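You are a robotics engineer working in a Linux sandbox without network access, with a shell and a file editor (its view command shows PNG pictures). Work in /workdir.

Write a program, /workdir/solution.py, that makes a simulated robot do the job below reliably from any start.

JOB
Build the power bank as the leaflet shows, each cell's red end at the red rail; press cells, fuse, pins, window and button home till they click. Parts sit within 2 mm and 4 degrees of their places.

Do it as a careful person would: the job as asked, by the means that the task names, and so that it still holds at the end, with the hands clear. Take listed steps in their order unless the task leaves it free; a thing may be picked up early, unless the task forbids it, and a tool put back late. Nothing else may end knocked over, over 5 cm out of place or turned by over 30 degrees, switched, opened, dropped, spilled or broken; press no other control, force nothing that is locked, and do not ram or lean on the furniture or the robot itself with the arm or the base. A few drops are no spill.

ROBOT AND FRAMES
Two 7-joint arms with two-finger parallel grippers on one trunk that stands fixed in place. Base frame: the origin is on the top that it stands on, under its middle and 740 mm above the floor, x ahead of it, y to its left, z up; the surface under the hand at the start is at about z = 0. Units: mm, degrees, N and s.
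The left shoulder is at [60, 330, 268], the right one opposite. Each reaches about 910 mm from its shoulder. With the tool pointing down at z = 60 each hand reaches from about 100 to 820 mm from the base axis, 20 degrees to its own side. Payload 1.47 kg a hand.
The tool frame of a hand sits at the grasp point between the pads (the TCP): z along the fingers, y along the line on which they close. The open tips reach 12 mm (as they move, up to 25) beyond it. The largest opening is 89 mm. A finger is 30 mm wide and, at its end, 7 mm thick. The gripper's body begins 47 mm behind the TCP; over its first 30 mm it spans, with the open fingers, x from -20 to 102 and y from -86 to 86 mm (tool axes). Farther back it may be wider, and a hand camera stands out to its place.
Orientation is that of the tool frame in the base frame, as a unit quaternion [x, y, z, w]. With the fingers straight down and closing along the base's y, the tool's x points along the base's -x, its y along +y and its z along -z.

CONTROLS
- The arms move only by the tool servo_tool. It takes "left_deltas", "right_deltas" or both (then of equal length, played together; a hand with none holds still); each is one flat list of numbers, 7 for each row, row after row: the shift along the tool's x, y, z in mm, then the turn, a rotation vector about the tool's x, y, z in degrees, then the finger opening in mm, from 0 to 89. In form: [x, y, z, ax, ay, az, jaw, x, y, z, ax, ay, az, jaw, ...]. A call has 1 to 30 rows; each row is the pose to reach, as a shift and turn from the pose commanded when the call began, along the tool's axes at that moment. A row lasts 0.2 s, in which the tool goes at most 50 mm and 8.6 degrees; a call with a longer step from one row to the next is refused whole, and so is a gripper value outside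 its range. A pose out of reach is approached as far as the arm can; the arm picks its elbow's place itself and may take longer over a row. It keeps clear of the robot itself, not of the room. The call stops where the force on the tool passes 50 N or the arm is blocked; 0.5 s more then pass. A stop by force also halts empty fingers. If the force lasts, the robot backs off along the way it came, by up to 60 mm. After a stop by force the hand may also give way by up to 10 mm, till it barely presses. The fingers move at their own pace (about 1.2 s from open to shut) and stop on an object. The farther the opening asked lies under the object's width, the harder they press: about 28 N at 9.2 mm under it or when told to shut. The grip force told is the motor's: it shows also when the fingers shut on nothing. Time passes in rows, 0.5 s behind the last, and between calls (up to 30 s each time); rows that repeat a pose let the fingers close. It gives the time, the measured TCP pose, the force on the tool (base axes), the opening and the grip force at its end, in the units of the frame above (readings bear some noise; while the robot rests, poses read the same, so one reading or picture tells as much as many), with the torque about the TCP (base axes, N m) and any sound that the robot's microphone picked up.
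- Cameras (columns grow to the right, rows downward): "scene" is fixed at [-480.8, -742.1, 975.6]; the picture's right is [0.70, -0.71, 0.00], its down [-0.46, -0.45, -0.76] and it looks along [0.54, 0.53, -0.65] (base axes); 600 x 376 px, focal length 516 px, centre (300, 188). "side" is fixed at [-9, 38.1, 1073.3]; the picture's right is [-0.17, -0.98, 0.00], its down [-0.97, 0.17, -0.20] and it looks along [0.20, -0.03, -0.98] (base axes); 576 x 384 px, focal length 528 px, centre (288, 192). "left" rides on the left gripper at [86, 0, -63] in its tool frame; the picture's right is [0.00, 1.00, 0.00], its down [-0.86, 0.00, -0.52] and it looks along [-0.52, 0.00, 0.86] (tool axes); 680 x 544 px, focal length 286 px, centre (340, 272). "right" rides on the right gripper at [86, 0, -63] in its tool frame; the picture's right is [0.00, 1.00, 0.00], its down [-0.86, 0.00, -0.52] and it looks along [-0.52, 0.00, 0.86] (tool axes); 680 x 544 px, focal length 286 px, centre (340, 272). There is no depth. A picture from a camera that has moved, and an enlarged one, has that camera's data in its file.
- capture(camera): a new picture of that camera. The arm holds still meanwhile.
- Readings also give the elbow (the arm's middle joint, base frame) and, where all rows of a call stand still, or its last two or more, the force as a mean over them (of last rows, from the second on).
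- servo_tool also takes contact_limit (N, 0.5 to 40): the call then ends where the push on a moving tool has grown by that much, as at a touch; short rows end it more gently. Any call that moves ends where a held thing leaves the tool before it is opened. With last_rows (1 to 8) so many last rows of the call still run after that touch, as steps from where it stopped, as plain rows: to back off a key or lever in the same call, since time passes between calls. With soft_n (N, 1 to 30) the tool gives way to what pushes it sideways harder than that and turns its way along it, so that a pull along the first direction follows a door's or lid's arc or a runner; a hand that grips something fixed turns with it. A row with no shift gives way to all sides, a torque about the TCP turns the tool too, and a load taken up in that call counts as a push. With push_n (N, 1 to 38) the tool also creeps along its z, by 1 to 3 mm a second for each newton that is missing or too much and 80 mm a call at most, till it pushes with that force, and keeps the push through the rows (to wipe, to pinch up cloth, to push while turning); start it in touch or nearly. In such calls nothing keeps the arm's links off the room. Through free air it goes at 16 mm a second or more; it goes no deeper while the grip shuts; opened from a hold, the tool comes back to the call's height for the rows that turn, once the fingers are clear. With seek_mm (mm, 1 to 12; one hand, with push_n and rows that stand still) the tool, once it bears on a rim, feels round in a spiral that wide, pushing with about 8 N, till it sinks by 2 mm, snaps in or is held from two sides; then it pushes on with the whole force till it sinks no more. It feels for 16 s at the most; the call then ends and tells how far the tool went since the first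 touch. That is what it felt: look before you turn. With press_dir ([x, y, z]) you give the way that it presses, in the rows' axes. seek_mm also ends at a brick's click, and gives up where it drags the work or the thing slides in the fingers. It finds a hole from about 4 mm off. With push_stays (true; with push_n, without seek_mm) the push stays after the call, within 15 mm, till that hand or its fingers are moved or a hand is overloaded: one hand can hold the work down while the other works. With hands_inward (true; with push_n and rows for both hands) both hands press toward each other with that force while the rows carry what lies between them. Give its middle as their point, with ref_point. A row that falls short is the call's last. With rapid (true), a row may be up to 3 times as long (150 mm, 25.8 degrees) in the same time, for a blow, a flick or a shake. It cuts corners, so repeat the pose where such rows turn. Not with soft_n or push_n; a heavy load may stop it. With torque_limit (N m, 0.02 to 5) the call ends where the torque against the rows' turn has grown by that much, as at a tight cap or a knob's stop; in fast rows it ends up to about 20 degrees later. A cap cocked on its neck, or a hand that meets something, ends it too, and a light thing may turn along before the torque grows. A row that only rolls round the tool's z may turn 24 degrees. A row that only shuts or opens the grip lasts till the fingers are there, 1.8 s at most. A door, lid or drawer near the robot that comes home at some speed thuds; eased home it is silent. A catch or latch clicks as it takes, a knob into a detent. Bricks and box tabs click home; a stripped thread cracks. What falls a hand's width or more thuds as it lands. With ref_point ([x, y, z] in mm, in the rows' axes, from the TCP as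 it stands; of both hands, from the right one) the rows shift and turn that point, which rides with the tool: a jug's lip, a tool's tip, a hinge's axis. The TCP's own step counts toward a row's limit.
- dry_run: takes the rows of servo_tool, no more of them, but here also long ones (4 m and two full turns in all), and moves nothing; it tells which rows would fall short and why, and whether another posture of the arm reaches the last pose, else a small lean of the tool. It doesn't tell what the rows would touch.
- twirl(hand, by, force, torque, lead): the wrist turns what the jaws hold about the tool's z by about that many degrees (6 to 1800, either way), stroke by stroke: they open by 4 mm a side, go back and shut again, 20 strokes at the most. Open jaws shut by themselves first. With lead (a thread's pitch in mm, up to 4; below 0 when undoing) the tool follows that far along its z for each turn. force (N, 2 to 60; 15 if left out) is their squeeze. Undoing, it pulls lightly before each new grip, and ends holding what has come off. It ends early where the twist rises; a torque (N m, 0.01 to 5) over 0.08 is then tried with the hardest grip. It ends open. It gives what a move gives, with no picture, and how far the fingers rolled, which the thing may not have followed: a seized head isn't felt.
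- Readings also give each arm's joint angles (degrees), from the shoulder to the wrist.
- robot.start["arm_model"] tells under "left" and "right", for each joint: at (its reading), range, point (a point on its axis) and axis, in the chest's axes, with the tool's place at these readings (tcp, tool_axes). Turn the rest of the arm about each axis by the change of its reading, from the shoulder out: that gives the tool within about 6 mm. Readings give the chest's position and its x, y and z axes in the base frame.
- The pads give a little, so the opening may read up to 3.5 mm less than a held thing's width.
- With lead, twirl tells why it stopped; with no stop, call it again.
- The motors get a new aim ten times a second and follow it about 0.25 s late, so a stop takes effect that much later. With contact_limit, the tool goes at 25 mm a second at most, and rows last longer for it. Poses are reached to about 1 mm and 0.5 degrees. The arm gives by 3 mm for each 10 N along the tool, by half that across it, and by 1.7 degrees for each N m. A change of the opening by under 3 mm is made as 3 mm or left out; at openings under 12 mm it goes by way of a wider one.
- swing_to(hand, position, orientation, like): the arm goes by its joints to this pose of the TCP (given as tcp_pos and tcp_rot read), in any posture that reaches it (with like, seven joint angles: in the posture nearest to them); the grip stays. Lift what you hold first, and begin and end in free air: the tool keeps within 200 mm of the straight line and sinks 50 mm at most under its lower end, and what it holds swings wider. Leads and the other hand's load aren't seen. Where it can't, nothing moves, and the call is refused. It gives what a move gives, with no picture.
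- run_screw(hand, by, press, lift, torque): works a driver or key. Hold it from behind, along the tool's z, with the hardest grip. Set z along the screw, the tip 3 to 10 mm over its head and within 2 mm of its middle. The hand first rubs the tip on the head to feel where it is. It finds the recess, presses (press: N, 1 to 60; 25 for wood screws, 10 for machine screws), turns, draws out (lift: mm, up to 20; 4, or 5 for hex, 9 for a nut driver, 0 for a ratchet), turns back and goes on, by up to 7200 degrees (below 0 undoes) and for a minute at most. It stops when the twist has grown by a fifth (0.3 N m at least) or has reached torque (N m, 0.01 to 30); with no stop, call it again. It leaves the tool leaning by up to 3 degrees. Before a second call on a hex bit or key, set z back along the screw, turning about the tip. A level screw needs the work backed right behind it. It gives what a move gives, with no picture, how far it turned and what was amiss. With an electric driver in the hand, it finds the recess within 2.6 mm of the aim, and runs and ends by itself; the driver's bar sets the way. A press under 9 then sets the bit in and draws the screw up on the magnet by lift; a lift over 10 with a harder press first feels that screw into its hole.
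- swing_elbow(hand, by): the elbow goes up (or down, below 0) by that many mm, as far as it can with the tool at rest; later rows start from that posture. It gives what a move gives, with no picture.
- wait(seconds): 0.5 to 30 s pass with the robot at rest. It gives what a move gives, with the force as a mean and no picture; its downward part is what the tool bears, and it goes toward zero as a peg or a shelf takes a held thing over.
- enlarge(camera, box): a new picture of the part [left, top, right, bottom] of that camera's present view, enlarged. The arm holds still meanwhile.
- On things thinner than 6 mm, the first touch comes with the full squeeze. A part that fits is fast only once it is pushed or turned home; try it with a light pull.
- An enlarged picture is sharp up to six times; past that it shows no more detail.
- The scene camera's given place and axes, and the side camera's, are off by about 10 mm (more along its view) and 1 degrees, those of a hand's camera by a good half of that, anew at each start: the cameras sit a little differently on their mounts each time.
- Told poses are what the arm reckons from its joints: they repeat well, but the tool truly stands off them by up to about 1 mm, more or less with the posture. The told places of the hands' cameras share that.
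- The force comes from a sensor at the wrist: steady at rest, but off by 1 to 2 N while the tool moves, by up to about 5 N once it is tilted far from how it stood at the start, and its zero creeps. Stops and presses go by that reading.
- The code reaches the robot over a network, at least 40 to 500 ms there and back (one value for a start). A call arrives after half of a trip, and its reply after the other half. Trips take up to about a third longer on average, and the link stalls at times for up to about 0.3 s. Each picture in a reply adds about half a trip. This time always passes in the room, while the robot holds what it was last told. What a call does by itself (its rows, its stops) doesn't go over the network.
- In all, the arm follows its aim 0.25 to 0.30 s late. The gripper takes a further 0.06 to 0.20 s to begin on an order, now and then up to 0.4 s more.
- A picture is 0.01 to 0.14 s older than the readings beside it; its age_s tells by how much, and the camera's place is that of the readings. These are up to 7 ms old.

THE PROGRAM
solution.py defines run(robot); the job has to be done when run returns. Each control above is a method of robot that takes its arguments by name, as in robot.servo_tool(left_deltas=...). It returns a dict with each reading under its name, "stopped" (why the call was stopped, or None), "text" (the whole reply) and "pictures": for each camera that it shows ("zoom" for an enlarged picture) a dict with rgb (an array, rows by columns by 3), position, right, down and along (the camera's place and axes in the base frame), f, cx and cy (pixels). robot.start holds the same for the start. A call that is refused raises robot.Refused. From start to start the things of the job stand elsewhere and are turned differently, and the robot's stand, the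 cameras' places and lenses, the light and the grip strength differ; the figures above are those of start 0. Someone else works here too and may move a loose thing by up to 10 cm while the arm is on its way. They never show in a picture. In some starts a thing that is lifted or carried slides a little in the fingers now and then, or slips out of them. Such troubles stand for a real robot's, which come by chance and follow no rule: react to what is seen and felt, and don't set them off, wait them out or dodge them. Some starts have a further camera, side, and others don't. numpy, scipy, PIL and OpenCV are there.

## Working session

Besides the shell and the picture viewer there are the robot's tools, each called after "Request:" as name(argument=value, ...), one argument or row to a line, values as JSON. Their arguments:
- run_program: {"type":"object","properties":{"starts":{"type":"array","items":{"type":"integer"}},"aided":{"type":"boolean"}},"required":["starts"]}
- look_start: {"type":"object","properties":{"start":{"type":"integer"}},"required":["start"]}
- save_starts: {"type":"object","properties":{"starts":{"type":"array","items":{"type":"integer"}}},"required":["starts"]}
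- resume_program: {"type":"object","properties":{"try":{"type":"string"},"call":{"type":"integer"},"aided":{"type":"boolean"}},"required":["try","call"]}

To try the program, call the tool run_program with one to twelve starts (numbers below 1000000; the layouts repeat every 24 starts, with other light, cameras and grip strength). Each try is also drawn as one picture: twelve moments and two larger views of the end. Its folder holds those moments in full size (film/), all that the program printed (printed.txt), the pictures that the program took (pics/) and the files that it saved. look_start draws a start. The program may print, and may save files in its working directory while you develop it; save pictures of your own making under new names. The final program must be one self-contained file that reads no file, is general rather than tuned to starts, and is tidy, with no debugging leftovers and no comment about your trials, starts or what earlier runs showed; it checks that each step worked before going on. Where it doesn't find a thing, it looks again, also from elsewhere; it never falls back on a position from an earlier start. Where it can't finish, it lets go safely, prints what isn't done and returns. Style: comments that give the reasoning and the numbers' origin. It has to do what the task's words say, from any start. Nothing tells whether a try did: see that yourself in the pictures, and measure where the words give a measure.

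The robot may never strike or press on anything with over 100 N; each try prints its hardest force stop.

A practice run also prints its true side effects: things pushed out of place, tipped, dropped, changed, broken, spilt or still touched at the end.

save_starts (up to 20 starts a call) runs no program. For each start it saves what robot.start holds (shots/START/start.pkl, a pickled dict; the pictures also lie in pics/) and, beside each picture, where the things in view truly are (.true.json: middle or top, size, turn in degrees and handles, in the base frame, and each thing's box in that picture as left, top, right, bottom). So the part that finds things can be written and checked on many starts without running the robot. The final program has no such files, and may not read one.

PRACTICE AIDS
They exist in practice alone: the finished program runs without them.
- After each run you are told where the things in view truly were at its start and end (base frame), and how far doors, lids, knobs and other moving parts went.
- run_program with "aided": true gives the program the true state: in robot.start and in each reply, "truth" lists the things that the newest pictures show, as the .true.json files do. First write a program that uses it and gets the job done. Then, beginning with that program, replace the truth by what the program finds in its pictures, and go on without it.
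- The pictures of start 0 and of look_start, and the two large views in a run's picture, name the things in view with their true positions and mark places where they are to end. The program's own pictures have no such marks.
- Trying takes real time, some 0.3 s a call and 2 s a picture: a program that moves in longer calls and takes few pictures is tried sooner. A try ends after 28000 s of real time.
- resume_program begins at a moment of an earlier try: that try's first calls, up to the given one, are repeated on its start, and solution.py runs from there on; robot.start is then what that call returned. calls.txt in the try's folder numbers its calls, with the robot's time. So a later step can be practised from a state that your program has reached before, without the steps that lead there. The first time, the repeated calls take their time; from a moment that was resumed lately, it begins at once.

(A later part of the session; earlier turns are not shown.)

```bash
cd /workdir/dev; cat arm.py; cat shapes.py
```

```text
#IMPORTS
from vis import *
#END

# The room, as the arms' spheres may use it. The left forearm starts almost against the side wall.
SIDE_WALL_Y, BACK_WALL_X = 492.0, 635.0
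SHELF_X, SHELF_Z = 415.0, 640.0
LEAFLET_FOOT_X, LEAFLET_LEAN, LEAFLET_TOP = 412.0, 0.55, 280.0
LEAFLET_Y = (-350.0, 240.0)
FIXTURES = [((0, 0, 0), (0, 0, 60), 52), ((-80, 0, 105), (55, 0, 105), 36), ((-10, 0, 110), (-330, 0, 900), 28),
            ((-300, -70, 900), (-300, 70, 900), 90), ((380, -570, 10), (330, -640, 10), 110)]    # mast, its head, cloth
PARKED = {'left': (-26, -37, 18, 152, 28, 36, 90), 'right': (6, -45, -50, 128, -5, 78, -90)}       # clear of the work
CLUTTER_TOP = 48.0                                                  # nothing on the table, the built bank too, is higher


class Failed(Exception):
    """A step that didn't work."""


class NoWay(Failed):
    """An arm can't get there."""


def to_segment(points, a, b):
    a, b = np.asarray(a, float), np.asarray(b, float)
    t = np.clip((points - a) @ (b - a) / max((b - a) @ (b - a), 1e-9), 0, 1)
    return np.linalg.norm(points - a - t[..., None] * (b - a), axis=-1)


class Arm:
    """One arm: what it reads, where it has room, and how it gets there."""

    def __init__(self, rig, name):
        self.rig, self.name = rig, name
        self.chain = Chain(rig.robot.start, name)
        self.other = None
        self.jaw = 89.0
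        self.load = []                                              # spheres round what the hand holds, in the tool frame
        self.aim = self.T                                           # the pose last commanded
        self.parked = False
        self.random = np.random.default_rng(1)
        self.learn()

    def read(self, what):
        return np.array(self.rig.reply[f'{self.name}_{what}'], float)

    @property
    def T(self):
        return pose(Rotation.from_quat(self.read('tcp_rot')).as_matrix(), self.read('tcp_pos'))

    @property
    def q(self):
        return self.read('joint angles')

    @property
    def gap(self):
        return float(self.read('finger_gap'))

    def clearance(self, Q, floor=None, other=None, near=False):
        """The least room in mm that each posture leaves. The hand counts against the table only if a floor height is
        given, and not against the other hand if near. other: the other arm's posture, or False to leave it out."""
        C, r, link = self.chain.spheres(Q, self.jaw, self.load)
        x, y, z = C[..., 0], C[..., 1], C[..., 2]
        hand = link >= 7
        leaflet = np.maximum.reduce([(LEAFLET_FOOT_X + LEAFLET_LEAN * z - x) / np.hypot(1, LEAFLET_LEAN),
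                                     z - LEAFLET_TOP, LEAFLET_Y[0] - y, y - LEAFLET_Y[1]])
        shelf = np.hypot(np.maximum(SHELF_X - x, 0), np.maximum(SHELF_Z - z, 0))
        table = np.where(hand, 1e3 if floor is None else z - floor + 15, z - 35)
        if floor is None:
            leaflet = np.where(link == 8, 1e3, leaflet + 15 * hand)
        room = [SIDE_WALL_Y - y, BACK_WALL_X - x, leaflet, shelf, table]
        room += [to_segment(C, a, b) - radius for a, b, radius in FIXTURES]
        least = (np.minimum.reduce(room) - r)[:, link > 0].min(axis=1)
        i, j = np.nonzero((link[:, None] - link >= 3) & (link != 5) | (link[:, None] >= 7) & (link == 5))
        least = np.minimum(least, (np.linalg.norm(C[:, i] - C[:, j], axis=2) - r[i] - r[j]).min(axis=1))
        if other is not False:
            D, s, their = self.other.chain.spheres(self.other.q if other is None else other, self.other.jaw, self.other.load)
            apart = np.sqrt(np.maximum((C ** 2).sum(2)[..., None] + (D[0] ** 2).sum(1) - 2 * C @ D[0].T, 0)) - r[:, None] - s
            if near:
                apart[:, (link[:, None] >= 7) & (their >= 7) & ((link[:, None] == 8) | (their == 8))] = 1e3
            least = np.minimum(least, apart.min(axis=(1, 2)))
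        return least

    def strain(self, Q, **how):
        """What speaks against each posture: little room, a joint near its end, a stretched elbow, a straight wrist."""
        room = self.clearance(Q, **how)
        slack = np.minimum(Q - self.chain.low, self.chain.high - Q).min(axis=1)
        cost = 3 * np.maximum(40 - room, 0) + 3 * np.maximum(20 - slack, 0) + 2 * np.maximum(35 - Q[:, 3], 0)
        return np.where((room > 8) & (Q[:, 5] > 0), cost + 1.5 * np.maximum(20 - Q[:, 5], 0), np.inf)

    def learn(self, n=5000):
        """Gather postures with room all round, with the tool over the table and pointing down or up to 60 degrees off."""
        draw = self.random.uniform
        z = unit(np.column_stack([draw(-1.2, 1.2, (n, 2)) * draw(0, 1, (n, 1)) ** 0.5, -np.ones(n)]))
        T = np.array([frame(x, z, p) for x, z, p in zip(draw(-1, 1, (n, 3)), z, draw((60, -480, 20), (470, 470, 330), (n, 3)))])
        seeds = draw((-90, -70, -120, 50, -170, 0, -90), (140, 80, 120, 170, 170, 140, 90), (n, 7))
        Q, _ = self.chain.solve(T, seeds, rounds=25, margin=10)
        self.known = Q[(np.concatenate([self.clearance(part, other=False) for part in np.array_split(Q, 10)]) > 10) & (Q[:, 5] > 0)]
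        self.known[:, 6] = 0

    def seeds(self, poses, n):
        """For each pose n known postures that come near it, with the last joint rolled to suit."""
        _, A, p, R = self.chain.forward(self.known)
        off = np.linalg.norm(poses[:, None, :3, 3] - p, axis=2) + 200 * np.linalg.norm(poses[:, None, :3, 2] - R[:, :, 2], axis=2)
        near = np.argsort(off * self.random.uniform(1, 1.8, off.shape), axis=1)[:, :n]
        x = np.einsum('knij,ki->knj', R[near], poses[:, :3, 0])
        Q = self.known[near]
        Q[..., 6] = np.degrees(np.arctan2(x[..., 1], x[..., 0])) * np.sign(A[0, 6] @ R[0, :, 2])
        return Q.reshape(-1, 7)

    def postures(self, options, tries=16, start=None, **how):
        """For several runs of poses: the postures at a run's first pose from which the tool can be servoed through the
        rest, best first, as (costs, which run, postures). start: the posture that the arm comes from."""
        options = np.asarray(options)
        start = self.q if start is None else start
        run = np.repeat(np.arange(len(options)), tries)
        seeds = self.seeds(options[:, -1], tries)
        seeds[::tries] = start
        Q, ok = self.chain.solve(options[run, -1], seeds, rounds=25, margin=7)
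        Q, run, cost = Q[ok], run[ok], np.zeros(ok.sum())
        for k in reversed(range(options.shape[1])):
            if len(Q):
                before = Q
                Q, ok = self.chain.solve(options[run, k], Q, rounds=15)
                cost = np.maximum(cost, self.strain(Q, **how))
                ok &= (np.abs(Q - before).max(axis=1) < 45) & np.isfinite(cost)
                Q, run, cost = Q[ok], run[ok], cost[ok]
        cost = cost + np.abs(Q - start) @ (1, 1, 0.7, 1, 0.6, 0.6, 0.25) / 6
        order = np.argsort(cost)
        return cost[order], run[order], Q[order]

    def swingable(self, Q):
        """Whether swing_to will keep to each posture: it looks for another where the hand is high, a joint is near its
        end, the wrist is nearly straight, or the upper arm leans far out or far back under an open elbow."""
        Q = np.atleast_2d(Q)
        slack = np.minimum(Q - self.chain.low, self.chain.high - Q).min(axis=1)
        return ((self.chain.forward(Q)[2][:, 2] < 390) & (slack > 15) & (Q[:, 5] > 25) & (np.abs(Q[:, 1]) < 90)
                & (Q[:, 1] > np.minimum(-55, 89 - Q[:, 3])))

    def strays(self, q):
        """The posture and those that swing_to may take for it: it moves the elbow's circle by up to 8 degrees."""
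        P, A, p, _ = self.chain.forward(q)
        idle = np.linalg.svd(np.hstack([np.cross(A[0], p - P[0]), 200 * A[0]]).T)[2][-1]
        return q + np.outer((0, -8, 8), idle / np.abs(idle).max())

    def free(self, a, b, floor=CLUTTER_TOP + 8):
        """Whether a swing from a to b has room. A start that is tighter than asked may be left, but not made tighter."""
        t = np.linspace(0, np.abs(b - a).max(), int(np.abs(b - a).max() / 4) + 2)
        for end, need in zip(self.strays(b), (14, 5, 5)):
            room = self.clearance(np.linspace(a, end, len(t)), floor)
            if (room < np.minimum(need, room[0] - 2 + 0.1 * t)).any():
                return False
        return self.stations(a, b) is not None

    def stations(self, a, b):
        """Where to halt on the joint-straight way from a to b so that the tool stays near a straight line in between,
        as swing_to asks; None if a halt would fall on a posture that it doesn't keep to."""
        Q = np.linspace(a, b, 25)
        p, fit_to_halt, at, halts = self.chain.forward(Q)[2], self.swingable(Q), 0, []
        while at < 24:
            at = next((k for k in range(24, at, -1) if fit_to_halt[k] and to_segment(p[at:k + 1], p[at], p[k]).max() < 150
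                       and p[at:k + 1, 2].min() > min(p[at, 2], p[k, 2]) - 30), None)
            if at is None:
                return None
            halts.append(Q[at])
        return halts

    def route(self, goal):
        """Postures to go through, joint-straight, from here to the goal: two trees of random steps grown till they meet."""
        start = self.q
        if self.free(start, goal):
            return [goal]
        trees = [[(start, None)], [(goal, None)]]
        for k in range(900):
            grown, facing = trees[k % 2], trees[1 - k % 2]
            aim = start + (goal - start) * self.random.random() + self.random.normal(0, 8 + k / 8, 7)
            i = int(np.argmin([np.linalg.norm(q - aim) for q, _ in grown]))
            q = grown[i][0] + (aim - grown[i][0]) * min(1, 60 / np.linalg.norm(aim - grown[i][0]))
            if not self.swingable(q)[0] or self.clearance(q, CLUTTER_TOP + 8)[0] < 14 or not self.free(grown[i][0], q):
                continue
            grown.append((q, i))
            j = int(np.argmin([np.linalg.norm(p - q) for p, _ in facing]))
            if not self.free(*(q, facing[j][0])[::1 if k % 2 == 0 else -1]):
                continue
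            halves = []
            for tree, i in zip(trees, (len(grown) - 1, j) if k % 2 == 0 else (j, len(grown) - 1)):
                halves.append([])
                while i is not None:
                    halves[-1].append(tree[i][0])
                    i = tree[i][1]
            path, short = halves[0][::-1] + halves[1], []
            while len(path) > 1:
                i = next((i for i in range(len(path) - 1, 1, -1) if self.free(path[0], path[i])), 1)
                path = path[i:]
                short.append(path[0])
            return short
        return None

    def swing(self, q):
        aim = self.chain.pose_of(q)
        self.parked = False
        reply = self.rig.call('swing_to', hand=self.name, position=aim[:3, 3].tolist(),
                              orientation=Rotation.from_matrix(aim[:3, :3]).as_quat().tolist(), like=q.tolist())
        self.aim = self.T
        if np.abs(self.q - q).max() > 8: print('SWING OFF', self.name, np.round(q), self.q - np.round(q))  #DEV
        if reply['stopped']:
            raise Failed(f"the {self.name} arm was stopped: {reply['stopped']}")

    def servo(self, poses, jaw=None, bearing=False, **options):
        """Go through these poses. Rows count from the pose last commanded, which is never told: it is reckoned from the
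        readings, which scatter round it by 0.3 mm, unless the hand is bearing on something."""
        if jaw is not None:
            self.jaw = float(np.clip(jaw, 0, 89))
        back, rows = inv(self.aim), []
        for T in poses:
            step = back @ T
            rows += [*step[:3, 3], *Rotation.from_matrix(step[:3, :3]).as_rotvec(degrees=True), self.jaw]
        self.parked = self.parked and distance(poses[-1], self.aim) < 1
        reply = self.rig.call('servo_tool', **{self.name + '_deltas': [float(v) for v in rows]}, **options)
        astray = reply['stopped'] or not bearing and (distance(poses[-1], self.T) > 1.2 or angle_between(poses[-1], self.T) > 0.7)
        self.aim = between(poses[-1], self.T, 1 if astray else 0 if bearing else 0.3)
        return reply

    def steps(self, A, B, step):
        n = int(np.clip(np.ceil(max(distance(A, B) / step, angle_between(A, B) / 7)), 1, 30))
        return [between(A, B, k / n) for k in range(1, n + 1)]

    def line(self, T, jaw=None, step=25.0, **options):
        return self.servo(self.steps(self.aim, T, step), jaw, **options)

    def set_jaw(self, jaw):
        return self.servo([self.aim], jaw, bearing=True)

    def foresee(self, poses, q=None):
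        """The postures that servoing through these poses leads to, as far as it gets, and whether it gets through.
        The servo moves the joints as little as it can."""
        Q, A = ([self.q], self.aim) if q is None else ([q], self.chain.pose_of(q))
        for B in poses:
            for T in self.steps(A, B, 30):
                q, ok = self.chain.solve(T, Q[-1], rounds=8)
                if not ok[0] or np.abs(q[0] - Q[-1]).max() > 20:
                    return np.array(Q), False
                Q.append(q[0])
            A = B
        return np.array(Q), True

    def ease(self, q):
        """A posture fit for swinging that the servo links with q by a straight line, or None."""
        T = self.chain.pose_of(q)
        T = T @ spin(EZ, np.clip(q[6], -150, 150) - q[6])
        for spot, lean in (((330, 150, 200), 0), ((450, 70, 270), 0), ((400, 250, 220), 0), ((260, 60, 200), 0), ((330, 150, 200), 1)):
            axes = T if lean else frame(T[:3, 0] - 0.5 * T[:3, 2] * np.sign(T[2, 0]), -EZ)
            way, _ = self.foresee([pose(axes[:3, :3], np.multiply(spot, (1, self.chain.side, 1)))], q)
            room = self.clearance(way)
            for k in np.nonzero(self.swingable(way) & (np.minimum.accumulate(room) > min(8, room[0] - 2)))[0]:
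                if (self.clearance(self.strays(way[k]), CLUTTER_TOP + 8) > (16, 8, 8)).all():
                    return way[k]
        return None

    def lowest(self, T):
        """The height of the lowest point of the fingers and their load, with the tool at T."""
        spheres = [((x, y * (self.jaw / 2 + 7), tip_reach(self.jaw)), 0) for x in (-16, 16) for y in (-1, 1)] + self.load
        return min(apply(T, centre)[2] - radius for centre, radius in spheres)

    def glide(self, poses, limit=np.inf, **how):
        """Servo straight to the first of these poses, if all the way through the rest stays under that strain."""
        way, through = self.foresee(poses)
        strain, room = self.strain(way, **how), self.clearance(way, **how)
        tight = strain >= limit + 30
        leaving = np.logical_and.accumulate(tight & (room > min(room[0] - 3, 8)))          # a tight start may be left
        if not through or strain[-1] >= limit or (tight & ~leaving).any():
            return False
        if distance(self.aim, poses[0]) > 0.5 or angle_between(self.aim, poses[0]) > 0.3:
            if self.line(poses[0], step=30)['stopped']:
                raise Failed(f"the {self.name} arm was stopped on its way: {self.rig.reply['stopped']}")
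        return True

    def swing_near(self, q):
        """Swing to q, or to a posture near it from which the servo can go on. False if there is no way."""
        goal, out = self.ease(q), self.ease(self.q)
        if goal is None:
            return False
        if out is not None and not self.free(self.q, goal):
            self.glide([self.chain.pose_of(out)])
        for _ in range(4):
            path = self.route(goal)
            if path is None:
                return False
            for via in [halt for a, b in zip([self.q, *path], path) for halt in self.stations(a, b) or [b]]:
                self.swing(via)
                if np.abs(self.q - via).max() > 10:                 # it took another posture: plan anew from there
                    break
            if np.abs(via - goal).max() < 1:
                return True
        return False

    def travel(self, poses, **how):
        """Bring the tool to the first of these poses, in a posture from which it can be servoed through the rest: in a
        straight line where that leaves room, else by the joints."""
        self.rise()
        if self.glide(poses, 25, **how):
            return
        _, _, Q = self.postures([poses], tries=40, **how)
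        if len(Q) and self.glide(poses, self.strain(Q[:1], **how)[0] + 25, **how):
            return
        tried = []
        for q in Q:
            if len(tried) < 5 and all(np.abs(q - p).max() > 12 for p in tried):
                tried.append(q)
                if self.swing_near(q) and self.glide(poses, **how):
                    return
        if not self.glide(poses, **how):
            raise NoWay(f'no way for the {self.name} arm')

    def rise(self, height=CLUTTER_TOP + 12):
        """Lift the hand straight up till it is above everything on the table."""
        missing = height - self.lowest(self.aim)
        if missing > 1:
            self.line(shift(z=missing) @ self.aim)

    def park(self):
        if not self.parked:
            self.rise()
            goal = np.r_[PARKED[self.name][:6], np.clip(self.q[6], -140, 140)]
            self.swing_near(goal)
            self.travel([self.chain.pose_of(goal)])
            self.parked = True


def tip_reach(gap):
    """How far the finger tips reach beyond the TCP: they ride on 55 mm links, and reach 12 mm when wide open."""
    return np.sqrt(55.0 ** 2 - (gap / 2 - 9.035) ** 2) - 30.04


class Rig:
    """The robot with its two arms and its latest readings."""

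    def __init__(self, robot, kind=Arm):
        self.robot, self.reply, self.clicks = robot, robot.start, 0
        self.left, self.right = self.arms = kind(self, 'left'), kind(self, 'right')
        self.left.other, self.right.other = self.right, self.left

    def call(self, control, **arguments):
        self.calls = getattr(self, 'calls', 0) + 1  #DEV
        try:
            reply = getattr(self.robot, control)(**arguments)
        except self.robot.Refused as refusal:
            raise Failed(f'{control} was refused: {refusal}') from None
        self.clicks += sum(line.startswith('heard') and ('snap' in line or 'click' in line) for line in reply['text'].splitlines())
        if 'heard' in reply['text'] or reply['stopped'] and 'as was asked' not in reply['stopped']: print('   !!', self.calls, control, [l for l in reply['text'].splitlines() if l.startswith('heard')], reply['stopped'])  #DEV
        if 'left_tcp_pos' in reply:
            self.reply = reply
        return reply
#IMPORTS
from arm import *
#END
import contextlib
import functools

# The things' shapes in mm, measured in close pictures. Each frame is the case's once the part is at its place: x towards
# the fuse holder, y towards the red rail, z up.
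SIDES = (-1, 1)
BAYS = -72.05 + 22.2 * np.arange(6)
CORNERS = [(96.5 * a, 28.0 * b) for a in SIDES for b in SIDES]


def mark(x, y, z, colour, weight=1.0):
    """A patch or an opening in a level face."""
    return box(x, y, (z, z + 0.04), colour, weight=weight)


def hole(radius, at, z, colour='edge', weight=1.0):
    return rod(radius, (z, z + 0.04), colour, at=at, weight=weight)


CASE = ([box((-86, 86), (-41, 41), (0, 3)), box((-84.6, 51.5), (33.2, 37.6), (3, 18), 'red', bevel=0.5),
         box((-84.6, 51.5), (-37.6, -33.2), (3, 18), bevel=0.5), box((81.4, 84.6), (-36, 36), (3, 14), bevel=0.5),
         box((52, 54.2), (-35.5, 35.8), (3, 9)), box((55, 81), (2.7, 13.3), (3, 10.9)),
         box((55, 81), (2.7, 13.3), (10.9, 11), 'white', corner=1), mark((60.5, 75.5), (7.07, 8.93), 11, 'edge')]
        + [box((54.2, 81.4), y, (3, 9)) for y in ((-35.5, -33.5), (-0.2, 1.8), (13.9, 15.9), (33.8, 35.8))]
        + [box((86 * a, 104 * a), (-41, 41), (0, 12), 'grey', bevel=0.3, corner=3) for a in SIDES]
        + [box((-86, 86), (38 * a, 41 * a), (0, 12), 'grey', bevel=0.3, weight=0.3) for a in SIDES]
        + [hole(2.87, at, 12, 'black') for at in CORNERS]
        + [box((x - 1.5, x + 1.5), (-33.2, 33.2), (3, 12), bevel=0.4) for x in np.r_[BAYS - 11.1, BAYS[-1] + 11.1]]
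        + [box((x - 1.4, x + 1.4), (y - 1.4, y + 1.4), (12, 25)) for x in (-83.15, 50.05) for y in (-27.9, -12.1, 12.1, 27.9)]
        + [mark((x - a, x + a), (y - b, y + b), 3, 'white') for x in BAYS
           for y, a, b in ((21.85, 5.93, 1.33), (21.85, 1.33, 5.93), (-18.5, 3.28, 1.55))])
LID = ([box((-87.9, 87.9), (-41, 41), (0, 18), 'grey', bevel=0.5, corner=3),
        box((-47.6, 7.6), (-6.5, 6.5), (17, 27.3), 'edge', bevel=0.8, corner=1.5),
        mark((60, 75.9), (-25.75, -9.8), 18, 'edge', 2), hole(3.2, (67.9, 18.05), 18, weight=2)]
       + [box((84 * a, 104 * a), (-41, 41), (0, 3.5), 'grey', bevel=0.3, corner=3) for a in SIDES]
       + [hole(3.3, at, 3.5) for at in CORNERS])
BOARD = ([box((-13, 13), (-16, 16), (0, 8.9), 'pcb', bevel=0.3), box((-9, 9), (-8, 6), (8, 15), 'black', bevel=0.2),
          box((-12, -4), (8, 15.8), (8, 15.1), 'grey', bevel=0.7)]
         + [box((0.75 * a, 12.2 * a), (-15.9, -8.1), (8, 15), 'metal', bevel=0.15) for a in SIDES])
TORCH = [box((-13, 13), (-8, 7), (0, 15), 'edge', bevel=0.9), box((-9.5, 9.5), (6, 8), (2, 14.8), 'edge', bevel=0.6, weight=0.5),
         box((-9, 9), (3, 7.8), (14.7, 15.05), 'yellow', weight=2)]
FUSE = ([box((-9.4, 9.4), (-2.6, 2.6), (0, 12.15), 'yellow', bevel=0.55)]
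        + [box((2.1 * a, 7.1 * a), (-0.3, 0.3), (-6.35, 0.5), 'edge', weight=1.5) for a in SIDES])
CELL = [rod(9, (-32.2, 22.2), 'green', (0.7, 0)), rod(9, (22.2, 32.2), 'red', (0, 0.7), weight=1.5)]
PAD = [box((-67, 67), (-6, 6), (0, 4.9)), box((-66.8, 66.8), (-5.8, 5.8), (4.9, 5), 'white', longest=30)]    # its flanks lie in the shade
PIN = [rod(6.8, (0, 13.05), 'orange', (0, 1.3)), rod(2.5, (-12, 1), 'orange', (1, 0), weight=1.5)]
WINDOW = [box((-11.9, 11.9), (-11.9, 11.9), (0, 6.3), 'metal', bevel=0.7), mark((-8.9, 8.9), (-8.9, 8.9), 6.5, 'black', 2),
          box((-7.6, 7.6), (-7.6, 7.6), (-3, 0.5))]
BUTTON = [rod(7.4, (0, 7.9), 'red', (0, 1)), rod(2.95, (-5, 1), 'red', (1.1, 0), weight=1.5), hole(6.4, (0, 0), 7.9, weight=0.5)]


def tray(a, b):
    """A tray with these half sides: its floor is 4 mm high, its rim 9."""
    return ([box((-a, a), (-b, b), (0, 4), corner=6)]
            + [box((s * (a - 3), s * a), (5 - b, b - 5), (0, 9), 'edge', weight=0.3) for s in SIDES]
            + [box((5 - a, a - 5), (s * (b - 3), s * b), (0, 9), 'edge', weight=0.3) for s in SIDES])


def stand(x, y, a, b, top):
    """A white stand on a tray; only its top is bright enough to go by."""
    return [box((x - a, x + a), (y - b, y + b), (4, top - 0.1)), box((x - a, x + a), (y - b, y + b), (top - 0.1, top), 'white', corner=min(a, b) / 4)]


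PARTS_TRAY = tray(115, 125) + sum([stand(-71.5, -45 + 45 * k, 10, 10, 16) for k in range(4)]
                                  + [stand(-71.5, -90, 13, 13, 9), stand(-19.5, -90, 12, 12, 9), stand(-19.5, -35, 12, 12, 12)]
                                  + [stand(55.5 + 22 * a, -89 + 36 * k + 9 * b, 4, 1.5, 9) for k in range(6) for a in SIDES for b in SIDES], [])
LID_TRAY = tray(113, 112) + sum([stand(x, 40 * a, 12, 3, 11) for x in (-75, -30) for a in SIDES], [])


def tongue(half, y, z, corner):
    """A black plate whose two corners at the far end are rounded."""
    rim = [(half - corner + corner * np.cos(a), z[1] - corner + corner * np.sin(a)) for a in np.linspace(0, np.pi / 2, 4)]
    return Solid(np.array([(s * x, v, w) for x, w in [*rim, (half, z[0])] for s in SIDES for v in y]), 'black')


@functools.lru_cache(None)
def fingers(gap):
    """The fingers at this opening, in the tool frame: pad, plate, rib and the linkage behind them."""
    tip, half = tip_reach(gap), gap / 2 + 0.15
    return [solid for a in SIDES for solid in (
        tongue(14.7, (a * half, a * (half + 3)), (tip - 37.5, tip - 1.2), 2.9),
        tongue(16, (a * (half + 2), a * (half + 6.9)), (tip - 39.8, tip), 3.8),
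        tongue(7.8, (a * (half + 6), a * (half + 13.9)), (tip - 45, tip - 7.9), 5.5),
        box((-17, 19), (a * (half + 2), a * (half + 24)), (tip - 75, tip - 37)))]
```

```bash
cd /workdir/dev; cat job.py
```

```text
#IMPORTS
from grip import *
#END

ORDER = ['board', 'torch', 'fuse'] + 6 * ['cell'] + 2 * ['pad'] + ['lid'] + 4 * ['pin'] + ['window', 'button']      # the leaflet's
HAND_OVER, PUT_DOWN = 15.0, 50.0                                    # what these detours cost, beside the grasps' costs
# The sides that a part may turn up when it is put down, the best first; from the slanted ones it keels over.
NUDGES = [(0, 0), (0, 0), (0.7, 0), (-0.7, 0), (0, 0.7), (0, -0.7), (1.2, 0), (-1.2, 0)]
GOOD = 0.6
RESTS = {'pin': [(1, 0, 0), (-1, 0, 0), (1, 0, 1), (-1, 0, 1)], 'button': [UP, (1, 0, 0), (-1, 0, 0)], 'cell': [(1, 0, 0), (-1, 0, 0)],
         'fuse': [(0, 1, 0), (0, -1, 0), (0, 1, 1), (0, -1, 1)], 'pad': [UP], 'lid': [UP]}


class Slid(Failed):
    """The part has moved in the fingers, so that the plan for it is void."""


def holds(hand, width):
    """Whether the fingers stand as they do on a grip of that width; the pads may give a little."""
    return width - 2.5 < hand.gap < width + 1.2


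class Job(Bench):
    """Builds the power bank."""

    def __init__(self, robot):
        super().__init__(robot)
        self.seats = {}                                             # the parts that are in, and their poses in the case
        self.width = 0.0                                            # of the grip on the part that is held
        self.put_downs = 0                                          # of the part that is being fitted

    # ---- planning

    def obstacles(self, part):
        """All that the fingers must keep clear of. The leaflet's foot stands at x = 400 or farther, but behind the part."""
        foot = max(400.0, apply(part.T, part.points)[:, 0].max() + 2)
        leaflet = Solid([(x, y, z) for y in LEAFLET_Y for x, z in ((foot, 0), (foot + 90 * LEAFLET_LEAN, 90), (foot + 90, 0))])
        return self.known(part) + ARM_FEET + [([leaflet], np.eye(4))]

    def efforts(self, hand, runs, **how):
        """How hard it is for the hand to go through each of these runs of poses; inf where it can't."""
        best = np.full(len(runs), np.inf)
        for first in range(0, len(runs), 40):
            cost, run, _ = hand.postures(runs[first:first + 40], tries=12, **{'other': np.array(PARKED[hand.other.name]), **how})
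            np.minimum.at(best, first + run, 0.1 * cost)
        return best

    def in_reach(self, hand, ways):
        """The ways that this hand can go, with its effort added to their costs."""
        ways = sorted(ways, key=lambda w: w.costs.min())[:160]
        efforts = self.efforts(hand, [run_to(w.tools[w.costs.argmin()]) for w in ways])
        return [w._replace(costs=w.costs + effort) for w, effort in zip(ways, efforts) if np.isfinite(effort)]

    def endings(self, part, choice, hands):
        """For each of these hands, the ways to set the part into the case by these grasps. Any corner will do for a
        pin; cells and pads go in one beside the other."""
        taken = [seat for other, seat in self.seats.items() if other.name == part.name]
        homes = [home for home in FITTINGS[part.name].homes if all(distance(home, seat) > 1 for seat in taken)]
        ways = placings(part, choice, self.case.T, homes[:4 if part.name == 'pin' else 1], self.known(part))
        return {hand: self.in_reach(hand, ways) for hand in hands}

    def choose_pick(self, part):
        """The hand and the way to take up the part that lead to its home most surely, and the pose to carry it to."""
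        picks = pickings(part, all_grasps(part), self.obstacles(part))
        offered = [g for g in all_grasps(part) if upright(g) or any(p.grasps is g for p in picks)]
        endings = self.endings(part, offered, self.rig.arms)
        options = []
        for hand in self.rig.arms:
            for pick in self.in_reach(hand, picks):
                options.append((pick.costs + PUT_DOWN * (1 + self.put_downs), hand, pick, None))
                options += [(pick.costs + end.costs, hand, pick, end) for end in endings[hand] if end.grasps is pick.grasps]
                takers = [(end.costs + end.grasps.costs + sharing(pick.grasps, end.grasps)).min(axis=1)
                          for end in endings[hand.other] if gives(part, pick.grasps) and upright(end.grasps)]
                if takers:
                    options.append((pick.costs + HAND_OVER + np.min(takers, axis=0), hand, pick, None))
        best = []
        for costs, hand, pick, end in sorted(options, key=lambda option: option[0].min())[:10]:
            k = costs.argmin()
            run, cost = run_to(pick.tools[k]), costs[k] + 4
            if end:                                                 # a straight carry is low and gentle, a swing is neither
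                carry = [between(run[0], run_to(end.tools[k])[0], share) for share in np.linspace(0, 1, 8)]
                if np.isfinite(self.efforts(hand, [run + carry])[0]):
                    run, cost = run + carry, costs[k]
            best.append((cost, hand, pick.grasps.width, pick.grasps.local[k], run, end is not None))
        if not best or np.isinf(best[0][0]):
            raise Failed(f'no hand can get at the {part.name}')
        print('plan', [(round(b[0], 1), b[1].name, round(b[2], 1), len(b[4])) for b in best[:5]], 'picks', len(picks), {h.name: len(e) for h, e in endings.items()})  #DEV
        return min(best, key=lambda b: b[0])[1:]

    # ---- taking and letting go

    def note(self, what, hand):  #DEV
        brief(self.rig.reply, hand.name, f'{what} #{self.rig.calls}')  #DEV

    def close_on(self, part, hand, width, local):
        """Shut the hand on the part, which it then holds about as planned: the pads centre it and square it up."""
        truly = inv(hand.T) @ part.T
        hand.set_jaw(max(width - 3, 0) if part.name == 'pad' else 0)
        self.note('closed', hand)  #DEV
        if not holds(hand, width):
            hand.set_jaw(opening(width))
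            raise Failed(f'the {hand.name} hand missed the {part.name}')
        off = apply(truly, part.middle * (0, 0, 1)) - apply(local, part.middle * (0, 0, 1))
        part.hand, part.local, self.width = hand, shift(off[0], 0, off[2]) @ local, width
        hand.load = spheres_round(part)

    def let_go(self, part):
        hand = part.hand
        part.put(part.T)
        hand.load = []
        hand.set_jaw(opening(self.width))
        self.note('let go', hand)  #DEV
        hand.rise()

    def approach(self, hand, T, short=1.5, step=8.0):
        """Go to T, ready to stop at a touch; whether it got to within so many mm."""
        hand.line(T, step=step, contact_limit=5)
        self.note(f'approach {(inv(T) @ hand.T)[:3, 3]}', hand)  #DEV
        return distance(hand.T, T) < short

    def pick(self, part):
        hand, width, local, run, direct = self.choose_pick(part)
        TAG[0] = 'pick_' + part.name  #DEV
        hand.other.park()
        hand.set_jaw(opening(width) + 14)                           # the wider gap lets the camera see the part
        try:
            hand.travel(run)
        except NoWay:
            hand.travel(run[:2])
        # The arm's errors differ with its posture, so the part is placed once more from this one.
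        part.put(run[1] @ local)
        pic, known = hand.picture(around(apply(part.T, part.points), 8)), self.known(part)
        merit, T = part.judge(part.T, [pic], stiffness((0.8, 0.8, 0.4), np.array((0.5, 0.5, 1.5)) / (1 + part.radius / 50)), known, (2.5, 1.5, 0.8, 0.5))
        print('hover', part.name, round(merit, 2), offset_of(T, part.T) * (1, 1, 1, 57, 57, 57), 'local', local[:3, 3], 'lean', np.degrees(np.arccos(min(1, -run[1][2, 2]))).round())  #DEV
        if merit < SURE:
            raise Failed(f'the {part.name} is not under the hand')
        part.put(T)
        # A grasp that isn't the last may be as deep as the fingers get, which counts for much on a thin part.
        tool, deeper = T @ inv(local), 0 if direct else 1.2
        hand.line(tool @ inv(run[1]) @ run[0] @ shift(z=3), jaw=opening(width))
        if not (self.approach(hand, tool @ shift(z=-9)) and self.approach(hand, tool @ shift(z=deeper), 1.5 + deeper, step=3)):
            hand.line(run[0])
            raise Failed(f'the fingers met something at the {part.name}')
        self.close_on(part, hand, width, local)
        hand.line(shift(z=15) @ hand.aim, step=6)
        hand.rise()

    def check_hold(self, part, pic):
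        """Set right where the part is in the fingers. It may have slid along the pads or turned between them."""
        hand, tool = part.hand, part.hand.T
        if not holds(hand, self.width):
            raise Failed(f'the {part.name} has slipped out')

        def judged(T, mm, degrees):
            return part.judge(T, [pic], stiffness((mm, 0.1, mm), (0.4, degrees, 0.4), tool), (), (1.5, 1, 0.6, 0.5))

        merit, T = judged(part.T, 0.4, 1)
        pivot = tool @ shift(z=tip_reach(self.width) - 5)
        poses = [pivot @ spin(EY, a) @ inv(pivot) @ part.T for a in np.linspace(-1, 1, 13) * min(30, 900 / part.radius)]
        slides = lattice(10, 1) @ tool[:3, [0, 2, 1]].T
        other, slid = max((judged(T, 1.5, 4) for _, T in match(part.solids, poses, [pic], slides, 0.8)[:4]), key=lambda f: f[0])
        print('hold', part.name, round(merit, 2), (offset_of(inv(tool) @ T, part.local) * (1, 1, 1, 57, 57, 57))[::2 if 0 else 1][[0, 2, 4]], 'or', round(other, 2), (offset_of(inv(tool) @ slid, part.local) * (1, 1, 1, 57, 57, 57))[[0, 2, 4]], 'gap', hand.gap, pic.name[:4])  #DEV
        if other > merit + 0.12:
            part.put(slid, hand)
            hand.load = spheres_round(part)
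            raise Slid(f'the {part.name} has slid in the fingers')
        part.put(T, hand)

    # ---- from hand to hand

    def meetings(self, part, taker):
        """Poses of the part in the air at which its holder and the other hand could both have it."""
        side, ahead = part.hand.chain.side, part.local[2, :3]                              # ahead: the giver's z on the part
        half = np.degrees(np.arccos(np.clip(-ahead[2], -1, 1))) / 2
        across, middle = unit(ahead + EZ), unit(ahead - EZ) if half < 80 else EX
        pair = np.column_stack([np.cross(across, middle), across, middle])
        pitches = (0, -20, 20) if half < 80 else range(0, 360, 45)
        return [pose(turn(EZ, yaw) @ turn(EY, pitch) @ np.diag([side, -side, -1]) @ pair.T, (x, y, z))
                for x, y, z in ((300, 0, 110), (330, 0, 190)) for yaw in (0, -25, 25) for pitch in pitches]

    def hand_over(self, part, width, local):
        giver, taker = part.hand, part.hand.other
        TAG[0] = 'give_' + part.name  #DEV
        taker.park()
        taker.set_jaw(opening(width) + 14)
        poses = self.meetings(part, taker)
        efforts = self.efforts(giver, [[T @ inv(part.local)] for T in poses], floor=CLUTTER_TOP)
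        efforts += self.efforts(taker, [[T @ inv(local) @ shift(z=-back) for back in (60, 0)] for T in poses], floor=CLUTTER_TOP, other=False)
        if np.isinf(efforts.min()):
            raise NoWay('the hands cannot meet')
        giver.travel([poses[efforts.argmin()] @ inv(part.local)])
        self.check_hold(part, giver.picture(around(apply(part.T, part.points), 12)))
        taker.travel([part.T @ inv(local) @ shift(z=-back) for back in (60, 25, 0)], near=True)
        # The giver's fingers are large and well known: they show the taker's camera how the two arms' reckonings differ.
        tips = [s.placed(inv(part.local)) for s in fingers(round(giver.gap, 1))]
        T, pics = part.T, []
        for back in (60, 22):
            taker.line(T @ inv(local) @ shift(z=-back))
            pics.append(taker.picture(around(apply(T, part.points), 22)))
            pics[-1].screens.pop()
            if len(pics) == 1:
                T = match(part.solids + tips, [T], pics, lattice(8, 1.6) @ pics[0].T[:3, :3].T, 1.5)[0][1]
            T, share = fit(part.solids + tips, T, pics, stiffness(1.5, 0.5), middle=part.T)
            print('meet', round(share, 2), offset_of(T, part.T) * (1, 1, 1, 57, 57, 57))  #DEV
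        seen, share = fit(part.solids, T, pics, stiffness(0.5, 1), (1.2, 0.8, 0.5), [(tips, T)])
        print('meet part', round(share, 2), offset_of(seen, T) * (1, 1, 1, 57, 57, 57))  #DEV
        if share < 0.25:
            taker.line(taker.aim @ shift(z=-50))
            raise Failed(f'the {part.name} is not seen in the other hand')
        taker.set_jaw(opening(width))
        before = part.local, self.width
        try:
            if not self.approach(taker, seen @ inv(local), 2, step=5):
                raise Failed('the hands met too early')
            part.put(seen)
            self.close_on(part, taker, width, local)
        except Failed:
            part.hand, (part.local, self.width) = giver, before
            taker.line(taker.aim @ shift(z=-60))
            raise
        giver.load = []
        giver.set_jaw(before[1] + 16)
        giver.line(giver.aim @ shift(z=-70))
        self.note('given', taker)  #DEV

    def put_down(self, part):
        """Lay a held part down where there is the most room and both hands can get at it."""
        hand, things = part.hand, self.obstacles(part)
        if self.put_downs > 4: raise RuntimeError('put downs')  #DEV
        spots = lattice(200, 10) + (270, -20, 2)
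        spots = spots[(np.abs(spots[:, 0] - 285) < 70) & (np.abs(spots[:, 1]) < 170)]
        room = gaps(spots[:, None], things, 70).min(axis=0)
        spot = spots[np.argmax(room - 0.05 * np.linalg.norm(spots - (300, 0, 0), axis=1))]
        held, ways = Grasps(self.width, part.local[None], np.zeros(1)), []
        for rank, up in enumerate(RESTS.get(part.name, [UP, *FLANKS, DOWN])):
            for yaw in range(0, 360, 30):
                T = pose(turn(EZ, yaw) @ resting(up)) @ shift(*-part.middle)
                T = shift(*spot[:2], -apply(T, part.points)[:, 2].min()) @ T
                if found := settings(held, np.eye(4), T, 12, things, 55):
                    ways.append(found._replace(costs=found.costs + 25 * rank))
        ways = self.in_reach(hand, ways)
        if not ways:
            raise Failed(f'the {part.name} cannot be put down')
        best = min(ways, key=lambda w: w.costs[0])
        print('put down', part.name, spot, best.costs, best.drops)  #DEV
        tool = shift(z=best.drops[0] - 0.5) @ best.tools[0]
        hand.other.park()
        hand.travel([self.above(hand, tool), tool])
        self.check_hold(part, hand.picture(around(apply(part.T, part.points), 12)))
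        self.approach(hand, tool)
        self.put_downs += 1
        self.let_go(part)

    # ---- into the case

    def above(self, hand, tool):
        """The pose straight over this one in which the hand and its load clear everything on the table."""
        return shift(z=CLUTTER_TOP + 12 - hand.lowest(tool)) @ tool

    def sight_case(self, pic, near=False):
        """Set the case's pose right by this picture. It is light, and every push shifts it by some mm. A near picture
        shows too little of it to tell more than a fine shift."""
        case, known = self.case, self.known(self.case)
        if near:
            merit, T = case.judge(case.T, [pic], stiffness((0.6, 0.6, 0.3), 0.05), known)
        else:
            poses = [case.T @ spin(EZ, a) for a in (0, -2, 2)]
            starts = case.T, match(case.solids, poses, [pic], lattice(9, 1.5), 1.5, known)[0][1]
            merit, T = max((case.judge(T, [pic], stiffness((3, 3, 0.8), (0.15, 0.15, 2)), known) for T in starts), key=lambda f: f[0])
        print('case', 'near' * near, round(merit, 2), (offset_of(T, case.T) * (1, 1, 1, 57, 57, 57))[[0, 1, 2, 5]], pic.name[:4])  #DEV
        if merit < (0.3 if near else SURE):
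            raise Failed('the case is not where it was')
        case.put(T)

    def bear_down(self, hand, goal, force):
        """Lower the hand to the goal, or till a part clicks or pushes back with that force, and ease off there.
        The arm gives sideways under a load, so each step takes back how far it has slid and yields to the drag."""
        clicks, idle = self.rig.clicks, hand.read('force')
        self.approach(hand, goal, step=2.5)
        for _ in range(24 if force else 0):
            push, missing = hand.read('force') - idle, (goal - hand.T)[:3, 3]
            print('   push', -missing, push)  #DEV
            if self.rig.clicks > clicks or push[2] > force or missing[2] > -0.7:
                break
            dx, dy, _ = 0.7 * missing + 0.1 * push
            hand.servo([shift(dx, dy, -1.5) @ hand.aim], bearing=True)
        deepest = hand.T
        for _ in range(5):
            push = hand.read('force') - idle
            if push[2] < 3:
                break
            hand.servo([shift(*push * (0.15, 0.15, 0.4)) @ hand.aim], bearing=True)        # the arm's own give
            print('   ease', (hand.T - deepest)[:3, 3], (hand.aim - hand.T)[:3, 3], hand.read('force') - idle)  #DEV
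        hand.aim = hand.T
        return deepest

    def install(self, part, seat, drop):
        """Carry the part over its home, look at both in one picture, and set it in."""
        hand, fitting = part.hand, FITTINGS[part.name]
        TAG[0] = 'set_' + part.name  #DEV

        def tool(height):
            return self.case.T @ shift(z=height) @ seat @ inv(part.local)

        hand.other.park()
        high = self.above(hand, tool(0))
        aside = self.case.T[:3, 1] * 95 * np.sign(self.case.T[:3, 1] @ (1, hand.chain.side, 0)) * (part.name == 'lid')    # it would hide the case
        hand.travel([shift(*aside) @ high, high, tool(drop)])
        pic = hand.picture(around(np.vstack([apply(t.T, t.points) for t in (self.case, part)]), 8))
        self.check_hold(part, pic)
        self.sight_case(pic)
        hand.line(self.above(hand, tool(0)))
        clicks = self.rig.clicks
        for nudge in NUDGES:
            if not self.approach(hand, tool(fitting.entry + 6)):
                raise Failed(f'the {part.name} met something over the case')
            pic = hand.picture(around(apply(part.T, part.points), 22))
            self.check_hold(part, pic)
            if part.name != 'lid':
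                self.sight_case(pic, near=True)
            aside = shift(*self.case.T[:3, :2] @ nudge)
            hand.line(aside @ tool(fitting.entry + 2.5))
            deepest = self.bear_down(hand, aside @ tool(drop if drop else -1), fitting.force)
            over = (inv(self.case.T) @ deepest @ part.local - seat)[:3, 3]
            print('set', part.name, 'nudge', nudge, 'drop', round(drop, 1), 'over', over)  #DEV
            if self.rig.clicks > clicks or over[2] < max(drop + 1.2, fitting.sunk):
                break
            hand.line(shift(z=fitting.entry + 5 - over[2]) @ hand.aim)
        else:
            raise Failed(f'the {part.name} does not go in')
        self.let_go(part)
        self.finish(part, seat, hand, self.rig.clicks > clicks)

    def press(self, part, seat, hand):
        """Press the part with the shut finger tips, which stand side by side along the case. Returns the hand that did."""
        x, y, z = seat[:3, 3]
        outward = 2 * np.sign(x) * (part.name == 'pin')             # the lid's side is higher than the pin
        top = (x + outward, y, z + FITTINGS[part.name].top + tip_reach(0))
        runs = [run_to(self.case.T @ pose(down(yaw), top)) for yaw in (90, -90)]
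        efforts = np.array([self.efforts(h, runs) for h in (hand, hand.other)]) + [[0], [20]]
        hand, (high, tool) = (hand, hand.other)[efforts.argmin() // 2], runs[efforts.argmin() % 2]
        hand.other.park()
        hand.set_jaw(0)
        hand.travel([high, tool])
        hand.line(shift(z=FITTINGS[part.name].entry + 5) @ tool)
        self.bear_down(hand, shift(z=-2.5) @ tool, 32)
        hand.line(shift(z=8) @ hand.aim, step=8)
        hand.rise()
        return hand

    def at_home(self, part, seat, pics, height=0.0):
        """How well the pictures show the part at its seat, or up to that high over it."""
        known = self.known(part)
        starts = [self.case.T @ shift(z=z) @ seat for z in np.arange(0, height + 1, 2)]
        merit, T = max((part.judge(T, pics, stiffness(0.5, 1.5), known, (1.5, 1, 0.6, 0.5)) for T in starts), key=lambda f: f[0])
        print('home', part.name, round(merit, 2), offset_of(inv(self.case.T) @ T, seat) * (1, 1, 1, 57, 57, 57), pics[-1].name[:4])  #DEV
        return merit

    def review(self, part, seat, hand, height=0.0):
        """Look whether a part that was let go is at its seat: from where the hand is and, if in doubt, from two sides."""
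        TAG[0] = 'ver_' + part.name  #DEV
        part.put(self.case.T @ seat)
        hand.set_jaw(89)
        pic = hand.picture(around(apply(self.case.T, self.case.points), 8))
        if part.name != 'lid':                                      # it hides the case
            self.sight_case(pic)
        if self.at_home(part, seat, [pic], height) < GOOD and self.at_home(part, seat, self.close_ups(part.place, part.radius + 20), height) < GOOD - 0.1:
            raise Failed(f'the {part.name} is not at its place')

    def finish(self, part, seat, hand, clicked):
        """See that the part sits right, and press it till it clicks if it is of that kind."""
        fitting = FITTINGS[part.name]
        for _ in range(3):
            if clicked or not fitting.top:
                break
            self.review(part, seat, hand, fitting.sunk)
            clicks = self.rig.clicks
            hand = self.press(part, seat, hand)
            clicked = self.rig.clicks > clicks
        if fitting.top and not clicked:
            raise Failed(f'the {part.name} does not click')
        self.review(part, seat, hand)
        self.seat(part, seat)

    def seat(self, part, seat):
        """Count the part as a piece of the case or, with no seat, as a loose thing again."""
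        if seat is None:
            part.put(self.case.T @ self.seats.pop(part))
            self.things.append(part)
        else:
            self.seats[part] = seat
            self.things.remove(part)
        self.case.solids = CASE + [s.placed(T, 1.0 if p.name == 'lid' else 0.3) for p, T in self.seats.items() for s in p.solids]

    def audit(self):
        """Before the lid hides them: see that the parts that only lie in the case are still at their places."""
        TAG[0] = 'audit'  #DEV
        pics = self.close_ups(self.case.place, 90)
        self.sight_case(pics[-1])
        for part, seat in list(self.seats.items()):
            if not FITTINGS[part.name].top:
                self.seat(part, None)
                if self.at_home(part, seat, pics) < GOOD and self.at_home(part, seat, self.close_ups(part.place, part.radius + 20)) < GOOD - 0.1:
                    raise Failed(f'the {part.name} has left its place')
                self.seat(part, seat)

    # ---- the whole job

    def proceed(self, part):
        """With the part in a hand: set it in, or else hand it over, or else put it down to take it anew."""
        hand, held = part.hand, Grasps(self.width, part.local[None], np.zeros(1))
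        options = [(PUT_DOWN * (1 + self.put_downs), self.put_down, ())]
        options += [(end.costs[0], self.install, (end.home, end.drops[0])) for end in self.endings(part, [held], [hand])[hand]]
        if gives(part, held):
            for end in self.endings(part, [g for g in all_grasps(part) if upright(g)], [hand.other])[hand.other]:
                costs = HAND_OVER + end.costs + end.grasps.costs + sharing(held, end.grasps)[0]
                options.append((costs.min(), self.hand_over, (end.grasps.width, end.grasps.local[costs.argmin()])))
        cost, step, arguments = min(options, key=lambda option: option[0])
        print('proceed', step.__name__, round(cost, 1))  #DEV
        step(part, *arguments)

    def missing(self):
        """The names of the parts that aren't in yet, in their order."""
        names = list(ORDER)
        for part in self.seats:
            names.remove(part.name)
        return names

    def advance(self):
        """Do the next thing that brings a part nearer to its home."""
        part = next((thing for thing in self.things if thing.hand), None)
        if self.case.local is None:
            raise Failed('the case is not to be seen')
        if part is None:
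            name = self.missing()[0]
            if name == 'lid':
                self.audit()
            seen = [thing for thing in self.things if thing.name == name and thing.local is not None]
            if not seen:
                raise Failed(f'no {name} is to be seen')
            part = min(seen, key=lambda thing: thing.tries)
            part.tries += 1
            self.inspect(part)
            self.pick(part)
        self.proceed(part)

    def recover(self, failures):
        """Lift the hands clear and find out anew where everything is."""
        for thing in self.things:
            if thing.hand and not holds(thing.hand, self.width):
                thing.hand.load = []
                thing.put(None)
        for hand in self.rig.arms:
            hand.rise()
        self.survey(min(20 * failures, 50))

    def fit_next(self):
        """Bring one more part to its home, whatever it takes."""
        self.put_downs, failures, count = 0, 0, len(self.seats)
        for _ in range(30):
            try:
                self.advance()
            except Slid as failure:
                print('SLID', failure)  #DEV
            except Failed as failure:
                print('FAILED', failure)  #DEV
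                failures += 1
                if failures > 6:
                    raise
                self.recover(failures - 1)
            if len(self.seats) > count:
                return
        raise Failed('no headway')

    def build(self):
        self.calibrate()
        self.survey()
        while self.missing():
            self.fit_next()


def run(robot):
    job = Job(robot)
    job.build()
```

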